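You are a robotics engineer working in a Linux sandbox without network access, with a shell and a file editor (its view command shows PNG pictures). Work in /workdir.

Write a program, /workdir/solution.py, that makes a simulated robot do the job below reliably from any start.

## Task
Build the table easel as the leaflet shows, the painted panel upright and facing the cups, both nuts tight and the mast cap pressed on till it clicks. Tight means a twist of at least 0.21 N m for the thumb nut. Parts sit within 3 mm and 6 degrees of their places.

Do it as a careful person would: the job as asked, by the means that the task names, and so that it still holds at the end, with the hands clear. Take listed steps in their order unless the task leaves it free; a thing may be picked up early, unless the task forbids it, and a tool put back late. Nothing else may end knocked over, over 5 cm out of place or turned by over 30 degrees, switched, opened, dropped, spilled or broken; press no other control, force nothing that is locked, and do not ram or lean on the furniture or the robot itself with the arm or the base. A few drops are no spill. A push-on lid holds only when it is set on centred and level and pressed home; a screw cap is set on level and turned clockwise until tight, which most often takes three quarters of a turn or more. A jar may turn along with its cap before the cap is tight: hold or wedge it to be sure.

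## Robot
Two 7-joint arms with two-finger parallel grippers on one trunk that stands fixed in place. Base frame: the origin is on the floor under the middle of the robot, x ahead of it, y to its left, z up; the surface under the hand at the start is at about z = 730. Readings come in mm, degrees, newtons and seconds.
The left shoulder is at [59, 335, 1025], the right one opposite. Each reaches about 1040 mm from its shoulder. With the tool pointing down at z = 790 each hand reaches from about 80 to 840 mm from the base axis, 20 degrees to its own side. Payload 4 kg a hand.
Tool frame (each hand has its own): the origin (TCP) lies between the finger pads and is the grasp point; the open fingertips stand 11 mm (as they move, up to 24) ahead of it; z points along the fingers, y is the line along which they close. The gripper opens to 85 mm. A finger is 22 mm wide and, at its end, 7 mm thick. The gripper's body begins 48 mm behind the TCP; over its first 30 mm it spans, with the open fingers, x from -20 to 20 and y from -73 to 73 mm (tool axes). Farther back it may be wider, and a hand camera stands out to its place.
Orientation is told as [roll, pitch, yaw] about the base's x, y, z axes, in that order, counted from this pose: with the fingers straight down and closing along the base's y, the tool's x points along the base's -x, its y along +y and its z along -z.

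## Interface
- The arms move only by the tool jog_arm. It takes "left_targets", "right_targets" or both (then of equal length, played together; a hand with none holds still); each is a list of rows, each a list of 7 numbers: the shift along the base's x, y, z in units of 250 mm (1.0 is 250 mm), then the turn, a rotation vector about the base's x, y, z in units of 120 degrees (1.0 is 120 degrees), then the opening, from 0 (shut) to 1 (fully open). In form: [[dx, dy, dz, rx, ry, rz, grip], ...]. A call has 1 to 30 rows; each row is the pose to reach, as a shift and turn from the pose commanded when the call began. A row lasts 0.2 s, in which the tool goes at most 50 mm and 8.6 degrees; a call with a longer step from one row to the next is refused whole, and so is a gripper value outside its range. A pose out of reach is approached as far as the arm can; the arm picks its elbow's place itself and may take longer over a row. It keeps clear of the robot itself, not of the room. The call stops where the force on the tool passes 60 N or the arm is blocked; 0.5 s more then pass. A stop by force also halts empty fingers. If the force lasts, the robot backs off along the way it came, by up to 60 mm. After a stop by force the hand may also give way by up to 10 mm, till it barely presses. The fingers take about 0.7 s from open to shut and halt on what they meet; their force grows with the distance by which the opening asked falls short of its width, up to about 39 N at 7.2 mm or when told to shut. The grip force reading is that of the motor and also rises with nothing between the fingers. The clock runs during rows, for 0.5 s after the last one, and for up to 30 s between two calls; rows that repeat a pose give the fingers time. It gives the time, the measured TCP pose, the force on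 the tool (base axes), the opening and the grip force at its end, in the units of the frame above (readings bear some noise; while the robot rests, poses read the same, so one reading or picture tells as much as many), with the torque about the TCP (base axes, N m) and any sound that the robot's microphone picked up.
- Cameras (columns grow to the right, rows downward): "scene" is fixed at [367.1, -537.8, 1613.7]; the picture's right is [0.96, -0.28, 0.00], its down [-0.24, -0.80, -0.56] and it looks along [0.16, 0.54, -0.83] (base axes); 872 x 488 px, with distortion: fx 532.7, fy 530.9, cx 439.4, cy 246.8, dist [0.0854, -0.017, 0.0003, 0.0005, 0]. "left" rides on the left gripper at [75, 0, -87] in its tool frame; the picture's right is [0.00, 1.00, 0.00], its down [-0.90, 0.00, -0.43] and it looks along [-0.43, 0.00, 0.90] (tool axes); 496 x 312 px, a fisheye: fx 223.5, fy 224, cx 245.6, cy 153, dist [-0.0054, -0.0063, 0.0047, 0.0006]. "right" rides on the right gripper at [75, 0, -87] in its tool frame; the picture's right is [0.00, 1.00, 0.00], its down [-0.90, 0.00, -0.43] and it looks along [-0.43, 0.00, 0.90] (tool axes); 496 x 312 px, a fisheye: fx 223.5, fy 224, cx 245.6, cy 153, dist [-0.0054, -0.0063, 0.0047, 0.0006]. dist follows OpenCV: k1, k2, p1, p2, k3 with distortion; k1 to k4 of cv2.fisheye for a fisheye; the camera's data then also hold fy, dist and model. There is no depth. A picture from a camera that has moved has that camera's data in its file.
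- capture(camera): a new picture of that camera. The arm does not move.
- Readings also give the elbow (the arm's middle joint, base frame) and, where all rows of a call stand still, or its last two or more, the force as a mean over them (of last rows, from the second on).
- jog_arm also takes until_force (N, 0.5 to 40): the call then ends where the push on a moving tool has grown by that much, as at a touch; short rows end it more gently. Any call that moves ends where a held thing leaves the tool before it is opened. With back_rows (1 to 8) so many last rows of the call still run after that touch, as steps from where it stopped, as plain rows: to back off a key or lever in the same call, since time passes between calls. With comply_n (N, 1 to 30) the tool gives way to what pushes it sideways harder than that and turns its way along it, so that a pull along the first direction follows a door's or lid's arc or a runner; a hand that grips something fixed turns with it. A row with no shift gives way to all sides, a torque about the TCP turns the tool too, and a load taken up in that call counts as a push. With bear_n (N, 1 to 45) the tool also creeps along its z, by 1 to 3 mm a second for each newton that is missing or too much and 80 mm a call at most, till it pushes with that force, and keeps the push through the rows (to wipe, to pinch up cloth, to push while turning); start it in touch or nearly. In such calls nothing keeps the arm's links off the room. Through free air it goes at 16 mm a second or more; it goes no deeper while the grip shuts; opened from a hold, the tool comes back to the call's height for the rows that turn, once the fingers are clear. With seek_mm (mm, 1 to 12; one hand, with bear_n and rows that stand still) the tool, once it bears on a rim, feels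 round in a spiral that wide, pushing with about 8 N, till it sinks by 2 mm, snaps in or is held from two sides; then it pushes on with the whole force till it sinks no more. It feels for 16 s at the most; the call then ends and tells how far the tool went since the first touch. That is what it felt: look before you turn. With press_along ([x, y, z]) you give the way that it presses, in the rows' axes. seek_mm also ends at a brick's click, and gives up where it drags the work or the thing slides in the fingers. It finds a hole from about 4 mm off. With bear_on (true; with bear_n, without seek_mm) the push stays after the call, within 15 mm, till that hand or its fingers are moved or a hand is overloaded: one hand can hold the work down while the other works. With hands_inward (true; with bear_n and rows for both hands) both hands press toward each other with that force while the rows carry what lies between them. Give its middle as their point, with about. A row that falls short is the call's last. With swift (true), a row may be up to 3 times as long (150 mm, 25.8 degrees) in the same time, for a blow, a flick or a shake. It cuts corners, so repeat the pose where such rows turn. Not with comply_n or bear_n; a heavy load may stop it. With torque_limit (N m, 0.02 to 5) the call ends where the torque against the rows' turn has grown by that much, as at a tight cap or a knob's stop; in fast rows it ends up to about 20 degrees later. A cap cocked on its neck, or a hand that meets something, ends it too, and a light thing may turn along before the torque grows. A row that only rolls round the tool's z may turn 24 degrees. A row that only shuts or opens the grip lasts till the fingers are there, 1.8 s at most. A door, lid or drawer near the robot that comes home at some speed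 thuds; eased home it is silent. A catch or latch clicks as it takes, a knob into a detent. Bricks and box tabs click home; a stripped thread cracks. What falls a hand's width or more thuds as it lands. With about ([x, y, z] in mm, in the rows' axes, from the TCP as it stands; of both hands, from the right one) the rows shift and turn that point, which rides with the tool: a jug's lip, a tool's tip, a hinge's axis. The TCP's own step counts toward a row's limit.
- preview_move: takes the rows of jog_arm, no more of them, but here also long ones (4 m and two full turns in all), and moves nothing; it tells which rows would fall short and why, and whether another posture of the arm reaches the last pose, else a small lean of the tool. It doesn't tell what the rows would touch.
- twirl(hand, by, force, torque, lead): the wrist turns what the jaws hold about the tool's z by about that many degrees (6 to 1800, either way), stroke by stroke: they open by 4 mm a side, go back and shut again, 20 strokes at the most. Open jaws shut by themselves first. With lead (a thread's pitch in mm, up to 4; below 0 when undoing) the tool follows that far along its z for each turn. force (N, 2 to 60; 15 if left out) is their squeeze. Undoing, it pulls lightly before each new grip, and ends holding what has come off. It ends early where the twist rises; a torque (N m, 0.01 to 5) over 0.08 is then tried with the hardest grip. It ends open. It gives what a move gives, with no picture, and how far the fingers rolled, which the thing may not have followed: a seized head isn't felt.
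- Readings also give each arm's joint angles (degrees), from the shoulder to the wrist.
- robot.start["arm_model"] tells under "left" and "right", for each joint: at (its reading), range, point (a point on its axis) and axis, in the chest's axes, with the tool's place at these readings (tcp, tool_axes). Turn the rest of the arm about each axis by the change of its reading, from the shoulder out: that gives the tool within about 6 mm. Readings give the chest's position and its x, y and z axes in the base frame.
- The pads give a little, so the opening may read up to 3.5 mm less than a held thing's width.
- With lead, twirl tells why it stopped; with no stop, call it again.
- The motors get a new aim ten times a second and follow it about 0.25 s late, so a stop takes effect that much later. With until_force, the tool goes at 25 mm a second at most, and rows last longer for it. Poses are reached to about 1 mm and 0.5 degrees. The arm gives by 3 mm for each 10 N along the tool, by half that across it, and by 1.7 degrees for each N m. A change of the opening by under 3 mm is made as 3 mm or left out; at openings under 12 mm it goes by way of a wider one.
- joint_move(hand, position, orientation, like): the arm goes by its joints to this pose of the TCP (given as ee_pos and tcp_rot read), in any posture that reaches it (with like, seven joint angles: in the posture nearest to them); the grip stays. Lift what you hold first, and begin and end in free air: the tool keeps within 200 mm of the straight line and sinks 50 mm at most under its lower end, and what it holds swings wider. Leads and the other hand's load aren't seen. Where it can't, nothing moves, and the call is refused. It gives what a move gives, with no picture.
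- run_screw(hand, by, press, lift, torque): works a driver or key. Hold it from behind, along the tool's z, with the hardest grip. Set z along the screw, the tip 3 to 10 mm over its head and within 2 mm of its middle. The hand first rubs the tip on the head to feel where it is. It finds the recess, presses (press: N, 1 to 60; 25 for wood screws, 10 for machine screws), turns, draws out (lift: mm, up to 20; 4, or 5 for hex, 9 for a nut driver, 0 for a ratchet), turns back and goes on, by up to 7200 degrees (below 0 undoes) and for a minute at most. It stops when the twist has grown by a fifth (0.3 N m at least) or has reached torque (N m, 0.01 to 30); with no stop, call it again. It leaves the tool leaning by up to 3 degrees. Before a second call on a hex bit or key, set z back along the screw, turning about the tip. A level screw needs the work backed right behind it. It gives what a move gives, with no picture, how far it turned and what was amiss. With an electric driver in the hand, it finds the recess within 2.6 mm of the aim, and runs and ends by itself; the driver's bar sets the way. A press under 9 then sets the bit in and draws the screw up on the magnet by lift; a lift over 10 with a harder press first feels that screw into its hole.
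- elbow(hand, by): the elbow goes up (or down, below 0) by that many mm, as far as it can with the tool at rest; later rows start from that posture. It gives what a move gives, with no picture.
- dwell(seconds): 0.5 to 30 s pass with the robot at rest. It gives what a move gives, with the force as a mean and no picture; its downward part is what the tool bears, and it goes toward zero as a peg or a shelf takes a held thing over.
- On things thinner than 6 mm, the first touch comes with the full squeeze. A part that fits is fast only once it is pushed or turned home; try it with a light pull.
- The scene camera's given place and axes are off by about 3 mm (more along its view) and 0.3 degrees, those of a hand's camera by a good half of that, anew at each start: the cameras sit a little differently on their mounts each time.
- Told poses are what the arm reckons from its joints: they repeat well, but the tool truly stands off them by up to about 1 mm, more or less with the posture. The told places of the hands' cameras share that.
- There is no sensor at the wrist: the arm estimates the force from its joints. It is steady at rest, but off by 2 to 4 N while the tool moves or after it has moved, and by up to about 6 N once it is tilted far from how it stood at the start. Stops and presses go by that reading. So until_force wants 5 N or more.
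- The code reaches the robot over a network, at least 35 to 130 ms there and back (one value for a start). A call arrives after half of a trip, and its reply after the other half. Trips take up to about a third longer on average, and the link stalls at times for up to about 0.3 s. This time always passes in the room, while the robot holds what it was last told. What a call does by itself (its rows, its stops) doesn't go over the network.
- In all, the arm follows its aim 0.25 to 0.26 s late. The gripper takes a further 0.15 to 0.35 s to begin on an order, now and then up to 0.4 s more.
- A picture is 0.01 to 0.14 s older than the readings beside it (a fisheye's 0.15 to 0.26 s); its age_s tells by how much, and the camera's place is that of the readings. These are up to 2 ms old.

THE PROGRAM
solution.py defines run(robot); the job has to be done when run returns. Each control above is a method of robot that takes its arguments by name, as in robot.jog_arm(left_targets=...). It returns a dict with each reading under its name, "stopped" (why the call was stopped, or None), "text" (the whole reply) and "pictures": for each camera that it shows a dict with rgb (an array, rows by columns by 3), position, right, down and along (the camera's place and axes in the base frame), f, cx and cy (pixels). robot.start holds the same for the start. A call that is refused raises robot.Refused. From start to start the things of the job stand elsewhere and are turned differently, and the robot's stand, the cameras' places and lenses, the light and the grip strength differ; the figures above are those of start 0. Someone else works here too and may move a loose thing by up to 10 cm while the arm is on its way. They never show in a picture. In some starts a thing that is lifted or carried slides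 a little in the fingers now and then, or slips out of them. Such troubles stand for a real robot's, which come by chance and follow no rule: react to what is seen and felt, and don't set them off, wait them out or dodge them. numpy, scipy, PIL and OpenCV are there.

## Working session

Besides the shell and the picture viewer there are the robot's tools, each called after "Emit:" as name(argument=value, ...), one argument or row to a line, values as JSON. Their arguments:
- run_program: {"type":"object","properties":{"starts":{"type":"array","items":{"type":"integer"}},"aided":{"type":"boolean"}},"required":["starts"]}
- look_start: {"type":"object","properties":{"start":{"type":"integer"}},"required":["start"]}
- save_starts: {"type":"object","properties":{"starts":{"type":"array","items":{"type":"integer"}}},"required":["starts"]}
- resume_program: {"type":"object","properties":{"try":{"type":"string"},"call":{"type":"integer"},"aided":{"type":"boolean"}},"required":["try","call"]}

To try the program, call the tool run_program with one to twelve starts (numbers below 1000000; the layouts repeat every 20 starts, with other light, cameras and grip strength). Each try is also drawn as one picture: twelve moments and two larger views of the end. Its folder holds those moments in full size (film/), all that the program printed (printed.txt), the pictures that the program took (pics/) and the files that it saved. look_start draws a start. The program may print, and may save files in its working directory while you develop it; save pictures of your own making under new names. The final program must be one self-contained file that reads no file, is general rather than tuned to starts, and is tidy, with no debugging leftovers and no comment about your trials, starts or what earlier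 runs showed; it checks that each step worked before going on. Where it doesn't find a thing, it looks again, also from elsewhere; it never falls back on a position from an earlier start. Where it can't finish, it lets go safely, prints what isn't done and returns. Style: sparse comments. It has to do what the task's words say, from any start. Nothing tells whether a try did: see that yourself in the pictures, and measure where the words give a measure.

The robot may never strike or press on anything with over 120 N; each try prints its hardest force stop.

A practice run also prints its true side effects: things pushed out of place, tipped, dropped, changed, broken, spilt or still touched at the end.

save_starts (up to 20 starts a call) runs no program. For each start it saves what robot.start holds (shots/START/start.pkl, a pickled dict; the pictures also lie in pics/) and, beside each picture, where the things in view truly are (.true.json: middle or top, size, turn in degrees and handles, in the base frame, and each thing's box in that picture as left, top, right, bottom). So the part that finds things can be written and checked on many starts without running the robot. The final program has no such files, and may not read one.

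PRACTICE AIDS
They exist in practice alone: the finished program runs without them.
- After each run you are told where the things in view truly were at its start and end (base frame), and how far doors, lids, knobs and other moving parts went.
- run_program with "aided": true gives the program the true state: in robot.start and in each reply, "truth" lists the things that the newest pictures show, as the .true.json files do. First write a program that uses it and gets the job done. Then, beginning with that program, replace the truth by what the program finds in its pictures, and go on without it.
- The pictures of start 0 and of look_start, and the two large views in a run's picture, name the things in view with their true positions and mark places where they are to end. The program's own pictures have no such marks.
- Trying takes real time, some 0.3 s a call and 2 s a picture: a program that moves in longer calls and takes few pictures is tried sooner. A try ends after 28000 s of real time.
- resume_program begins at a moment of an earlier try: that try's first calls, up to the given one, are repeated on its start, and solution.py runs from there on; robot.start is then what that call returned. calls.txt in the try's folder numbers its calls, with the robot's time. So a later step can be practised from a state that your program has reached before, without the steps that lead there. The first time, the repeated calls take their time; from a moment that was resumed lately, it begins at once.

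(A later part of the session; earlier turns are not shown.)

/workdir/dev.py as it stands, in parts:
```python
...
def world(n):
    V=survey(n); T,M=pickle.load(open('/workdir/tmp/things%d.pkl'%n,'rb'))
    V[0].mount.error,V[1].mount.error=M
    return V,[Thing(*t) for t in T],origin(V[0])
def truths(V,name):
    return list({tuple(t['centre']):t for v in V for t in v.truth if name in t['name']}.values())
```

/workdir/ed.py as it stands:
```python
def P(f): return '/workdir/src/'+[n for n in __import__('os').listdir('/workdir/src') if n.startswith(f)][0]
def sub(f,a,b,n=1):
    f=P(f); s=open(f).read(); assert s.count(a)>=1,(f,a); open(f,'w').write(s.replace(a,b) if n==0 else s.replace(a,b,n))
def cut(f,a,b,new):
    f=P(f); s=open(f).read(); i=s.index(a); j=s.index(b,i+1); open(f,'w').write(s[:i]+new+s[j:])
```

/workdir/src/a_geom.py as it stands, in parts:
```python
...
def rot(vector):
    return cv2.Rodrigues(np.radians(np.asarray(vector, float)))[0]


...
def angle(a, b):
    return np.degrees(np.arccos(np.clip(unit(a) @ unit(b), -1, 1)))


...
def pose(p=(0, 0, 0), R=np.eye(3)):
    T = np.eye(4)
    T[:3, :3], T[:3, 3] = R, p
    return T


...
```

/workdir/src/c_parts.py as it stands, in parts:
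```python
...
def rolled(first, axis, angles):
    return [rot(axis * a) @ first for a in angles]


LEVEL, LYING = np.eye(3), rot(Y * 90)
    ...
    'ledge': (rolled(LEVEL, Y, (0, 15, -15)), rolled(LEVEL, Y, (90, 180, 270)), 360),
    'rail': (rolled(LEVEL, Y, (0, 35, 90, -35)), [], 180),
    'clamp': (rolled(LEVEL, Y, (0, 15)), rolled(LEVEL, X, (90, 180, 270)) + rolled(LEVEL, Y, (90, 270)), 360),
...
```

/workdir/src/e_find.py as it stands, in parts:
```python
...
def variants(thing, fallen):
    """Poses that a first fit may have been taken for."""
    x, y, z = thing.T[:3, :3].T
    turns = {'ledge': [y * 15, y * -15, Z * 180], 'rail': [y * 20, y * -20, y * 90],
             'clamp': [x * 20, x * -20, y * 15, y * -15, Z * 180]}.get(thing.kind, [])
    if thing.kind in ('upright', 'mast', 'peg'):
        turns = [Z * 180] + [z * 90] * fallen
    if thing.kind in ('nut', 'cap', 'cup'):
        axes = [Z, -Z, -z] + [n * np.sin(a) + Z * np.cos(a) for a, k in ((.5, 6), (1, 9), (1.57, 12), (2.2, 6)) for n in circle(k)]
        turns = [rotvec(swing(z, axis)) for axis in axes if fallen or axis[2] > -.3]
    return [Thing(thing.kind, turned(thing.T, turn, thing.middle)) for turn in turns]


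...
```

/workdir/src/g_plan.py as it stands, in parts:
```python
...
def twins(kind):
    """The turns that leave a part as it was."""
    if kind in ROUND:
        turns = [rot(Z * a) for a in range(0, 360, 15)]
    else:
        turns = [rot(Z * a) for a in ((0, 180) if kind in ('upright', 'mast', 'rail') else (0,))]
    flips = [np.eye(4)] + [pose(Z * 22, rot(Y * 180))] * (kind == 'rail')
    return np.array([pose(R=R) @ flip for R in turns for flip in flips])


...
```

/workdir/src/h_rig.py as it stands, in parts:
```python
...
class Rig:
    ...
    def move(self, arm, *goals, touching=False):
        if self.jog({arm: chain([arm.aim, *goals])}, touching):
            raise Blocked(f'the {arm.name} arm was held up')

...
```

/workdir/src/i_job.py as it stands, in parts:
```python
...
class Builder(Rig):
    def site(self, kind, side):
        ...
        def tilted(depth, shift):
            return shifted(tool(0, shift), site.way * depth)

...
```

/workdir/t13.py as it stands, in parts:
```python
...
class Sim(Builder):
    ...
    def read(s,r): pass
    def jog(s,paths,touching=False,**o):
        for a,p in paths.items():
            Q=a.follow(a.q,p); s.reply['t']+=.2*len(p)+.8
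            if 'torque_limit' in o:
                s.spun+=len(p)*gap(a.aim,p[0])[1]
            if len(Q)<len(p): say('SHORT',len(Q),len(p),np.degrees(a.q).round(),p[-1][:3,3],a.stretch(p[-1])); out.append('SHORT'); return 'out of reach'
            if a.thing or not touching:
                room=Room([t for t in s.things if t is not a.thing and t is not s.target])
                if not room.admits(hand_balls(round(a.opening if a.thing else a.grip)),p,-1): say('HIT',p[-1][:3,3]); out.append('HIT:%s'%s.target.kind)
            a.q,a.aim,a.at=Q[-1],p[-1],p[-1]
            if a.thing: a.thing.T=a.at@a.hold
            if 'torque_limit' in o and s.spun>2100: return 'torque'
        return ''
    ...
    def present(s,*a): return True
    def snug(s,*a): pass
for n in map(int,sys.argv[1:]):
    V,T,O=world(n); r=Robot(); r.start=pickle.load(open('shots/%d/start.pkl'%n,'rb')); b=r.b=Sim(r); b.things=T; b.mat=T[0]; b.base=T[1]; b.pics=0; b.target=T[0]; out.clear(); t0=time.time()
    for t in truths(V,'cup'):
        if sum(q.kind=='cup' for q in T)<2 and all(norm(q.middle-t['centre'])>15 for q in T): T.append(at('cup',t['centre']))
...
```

```bash
cd /workdir; cat > t26.py <<'E'
from dev import *
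for n in range(20):
    V,T,O=world(n); r=[t for t in T if t.kind=='rail'][0]; q=truths(V,'rail')[0]
    print(n,q['centre'],q['tilt'],q['yaw'],'est %.0f'%angle(r.T[:3,2],Z),end=' | ' if n%2==0 else '\n')
E
python t26.py; cat t10.py
```

```text
0 [590.0, 360.0, 753.0] 0 0.0 est 0 | 1 [540.0, 360.0, 753.0] 0 0.0 est 0
2 [466.0, 600.0, 746.0] 31 0.0 est 34 | 3 [490.0, 460.0, 753.0] 0 0.0 est 0
4 [395.0, 260.0, 753.0] 0 -172.0 est 0 | 5 [623.0, 451.0, 753.0] 0 -47.0 est 1
6 [490.0, 360.0, 753.0] 0 0.0 est 0 | 7 [590.0, 410.0, 753.0] 0 0.0 est 0
8 [429.0, 324.0, 753.0] 0 -6.0 est 0 | 9 [590.0, 460.0, 753.0] 0 0.0 est 0
10 [440.0, 460.0, 753.0] 0 0.0 est 0 | 11 [402.0, 457.0, 743.0] 90 177.0 est 90
12 [490.0, 360.0, 753.0] 0 0.0 est 0 | 13 [658.0, 432.0, 753.0] 0 4.0 est 0
14 [544.0, 339.0, 753.0] 0 179.0 est 1 | 15 [540.0, 360.0, 753.0] 0 0.0 est 0
16 [640.0, 410.0, 753.0] 0 0.0 est 0 | 17 [590.0, 410.0, 753.0] 0 0.0 est 0
18 [565.0, 407.0, 753.0] 0 9.0 est 0 | 19 [438.0, 458.0, 753.0] 0 2.0 est 0
from dev import *
import dev
NAMES={'upright':'upright','washer':'washer','cup':'cup','peg':'peg','ledge':'ledge','rail':'rail','short mast':'mast','painted':'panel','clamp':'clamp','nut':'nut','cap':'cap'}
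for n in map(int,sys.argv[1:]):
    t0=time.time(); V=survey(n); O=origin(V[0]); dev.LOG=open('tmp/log%d.txt'%n,'w')
    c=Chart(V[:2],(200,900),(-600,700),[],5.)
    mat=landmark(c,'mat',[],np.arange(-8,9,2.)); mat.T[2,3]=MAT; things=[mat]
    calibrate(things,V,[doubt((10,10,.1),(.01,.01,3))],(6,4,3,2,1.5))
    for v in V: v.mount.patch=place(mat.T,grid((-160,160),(-425,425),14,0.).reshape(-1,3)); v.grey=v.mat_colour()
    x,y=mat.middle[:2]; area=(x-260,x+330),(y-540,y+560)
    things+=[landmark(Chart(V,*area,things,5.),'base',things,np.arange(-20,21,3.))]
    calibrate(things,V,[doubt((10,10,.1),(.01,.01,3)),doubt((10,10,.2),(.01,.01,3))],(3,2,1.5))
    c=Chart(V,*area,things,4.); t1=time.time()
    things+=[landmark(c,'leaflet',things,np.arange(-40,41,2.))]
    things+=search(c,'panel',1,things)
    calibrate(things,V,[FLAT if t.kind in('mat','base','block','leaflet') else doubt(3.,8.) for t in things],(3,2,1.5))
    c=Chart(V,*area,things)
    for k,m in list(KIT.items())[1:]: things+=search(c,k,m,things)
    things+=search(c,'block',1,things)
    calibrate(things,V,[FLAT if t.kind in('mat','base','block','leaflet') else doubt(3.,.5) for t in things],(3,2,2,1.5))
    T={}
    for v in V:
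        for t in v.truth: T[([b for a,b in NAMES.items() if a in t['name']][0],tuple(t['centre']))]=t
    bad=[]
    for (k,p),t in T.items():
        m=min([q for q in things if q.kind==k] or [mat],key=lambda q:norm(q.middle-p)); e=norm(m.middle-p); tilt=angle(m.T[:3,2],Z)
        yaw=np.degrees(np.arctan2(m.T[1,0],m.T[0,0]))
        if e>2 or abs(tilt-t['tilt'])>4: bad.append('%s %.1f tilt %d/%d'%(k,e,tilt,t['tilt']))
        elif k in('ledge','clamp','panel') and abs((yaw-t['yaw']-90+180)%360-180)>8: bad.append('%s yaw %d/%d'%(k,yaw,t['yaw']))
    g=lambda k:[(*(q.T[:3,3]-O).round().astype(int).tolist(),int(angle(q.T[:3,2],Z))) for q in things if q.kind==k]
    print(n,'%.0f %.0f s'%(t1-t0,time.time()-t1),g('base'),'L',g('leaflet'),'cap',[q[3] for q in g('cap')],'blk',g('block'),bad,flush=True)
    pickle.dump(([(t.kind,t.T) for t in things],[v.mount.error for v in V[:2]]),open('tmp/things%d.pkl'%n,'wb'))
```

```bash
cd /workdir; python - <<'E'
from ed import *
sub('g',"""    flips = [np.eye(4)] + [pose(Z * 22, rot(Y * 180))] * (kind == 'rail')
    return np.array([pose(R=R) @ flip for R in turns for flip in flips])""","""    return np.array([pose(R=R) for R in turns])""")
sub('e',"'rail': [y * 20, y * -20, y * 90],","'rail': [y * a for a in (20, -20, 90, -90, 180) if fallen or (rot(y * a) @ z)[2] > -.4],")
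sub('c',"'rail': (rolled(LEVEL, Y, (0, 35, 90, -35)), [], 180),","'rail': (rolled(LEVEL, Y, (0, 35, 90, -35)), [], 180),")
E
sed -i 's/            if a.thing or not touching:/            if o.get("until_force")==5: pass\n            elif a.thing or not touching:/' t13.py
python - <<'E'
s=open('/workdir/t13.py').read()
s=s.replace("    def snug(s,*a): pass","""    def snug(s,*a): pass
    def peck(s,arm,site,tilted): s.move(arm,tilted(3.7,site.aside)); return site.aside
    def finish(s,arm,step):
        s.heard='' if PRESS else 'snap'; Builder.finish(s,arm,step)""").replace("out=[]\n","out=[]; PRESS=os.environ.get('PRESS')\n",1)
open('/workdir/t13.py','w').write(s)
E
python t10.py 2 11 | cut -c1-300; python t13.py 2 | cut -c1-170 | grep -A6 -E "ledge"| head -30
```

```text
2 0 15 s [(612, 54, 768, 0)] L [(778, 62, 731, 29)] cap [0] blk [(573, 427, 742, 0)] []
11 0 16 s [(611, 55, 767, 0)] L [(750, 43, 731, 30)] cap [0] blk [(572, 427, 742, 0)] []
plan ('ledge', 0) left w50 [-7.  0. 10.] c7.7 (z[-0.   0.1 -1. ] x[0.  1.  0.1] s435) (z[-0.   0.1 -1. ] x[-0.   1.   0.1] s601) (64, 64)
   unwound left [ -7.  18.  25.  77.  -7.  87. 151.] [-44.  20. -29.  75.  10.  87. 136.] 3.7s (0.0, 0.0)
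FAIL ('rail', 0) there is no way to take the rail
plan ('washer', -1) left w22 [0. 0. 2.] c31.6 (z[ 0.1 -0.  -1. ] x[-1.   0.3 -0.1] s482) (z[ 0.1 -0.  -1. ] x[-1.   0.3 -0.1] s623) (36, 36)
plan ('washer', 1) left w22 [0. 0. 2.] c31.6 (z[ 0.1 -0.  -1. ] x[-1.   0.3 -0.1] s520) (z[ 0.1 -0.  -1. ] x[-1.   0.3 -0.1] s572) (36, 36)
plan ('nut', -1) left w26.7 [0.  0.  8.5] c13.2 (z[ 0.1 -0.1 -1. ] x[-0.7  0.7 -0.1] s648) (z[ 0.1 -0.1 -1. ] x[-0.9  0.5 -0.1] s627) (40.7, 40.7)
   wrench left 0 300
```

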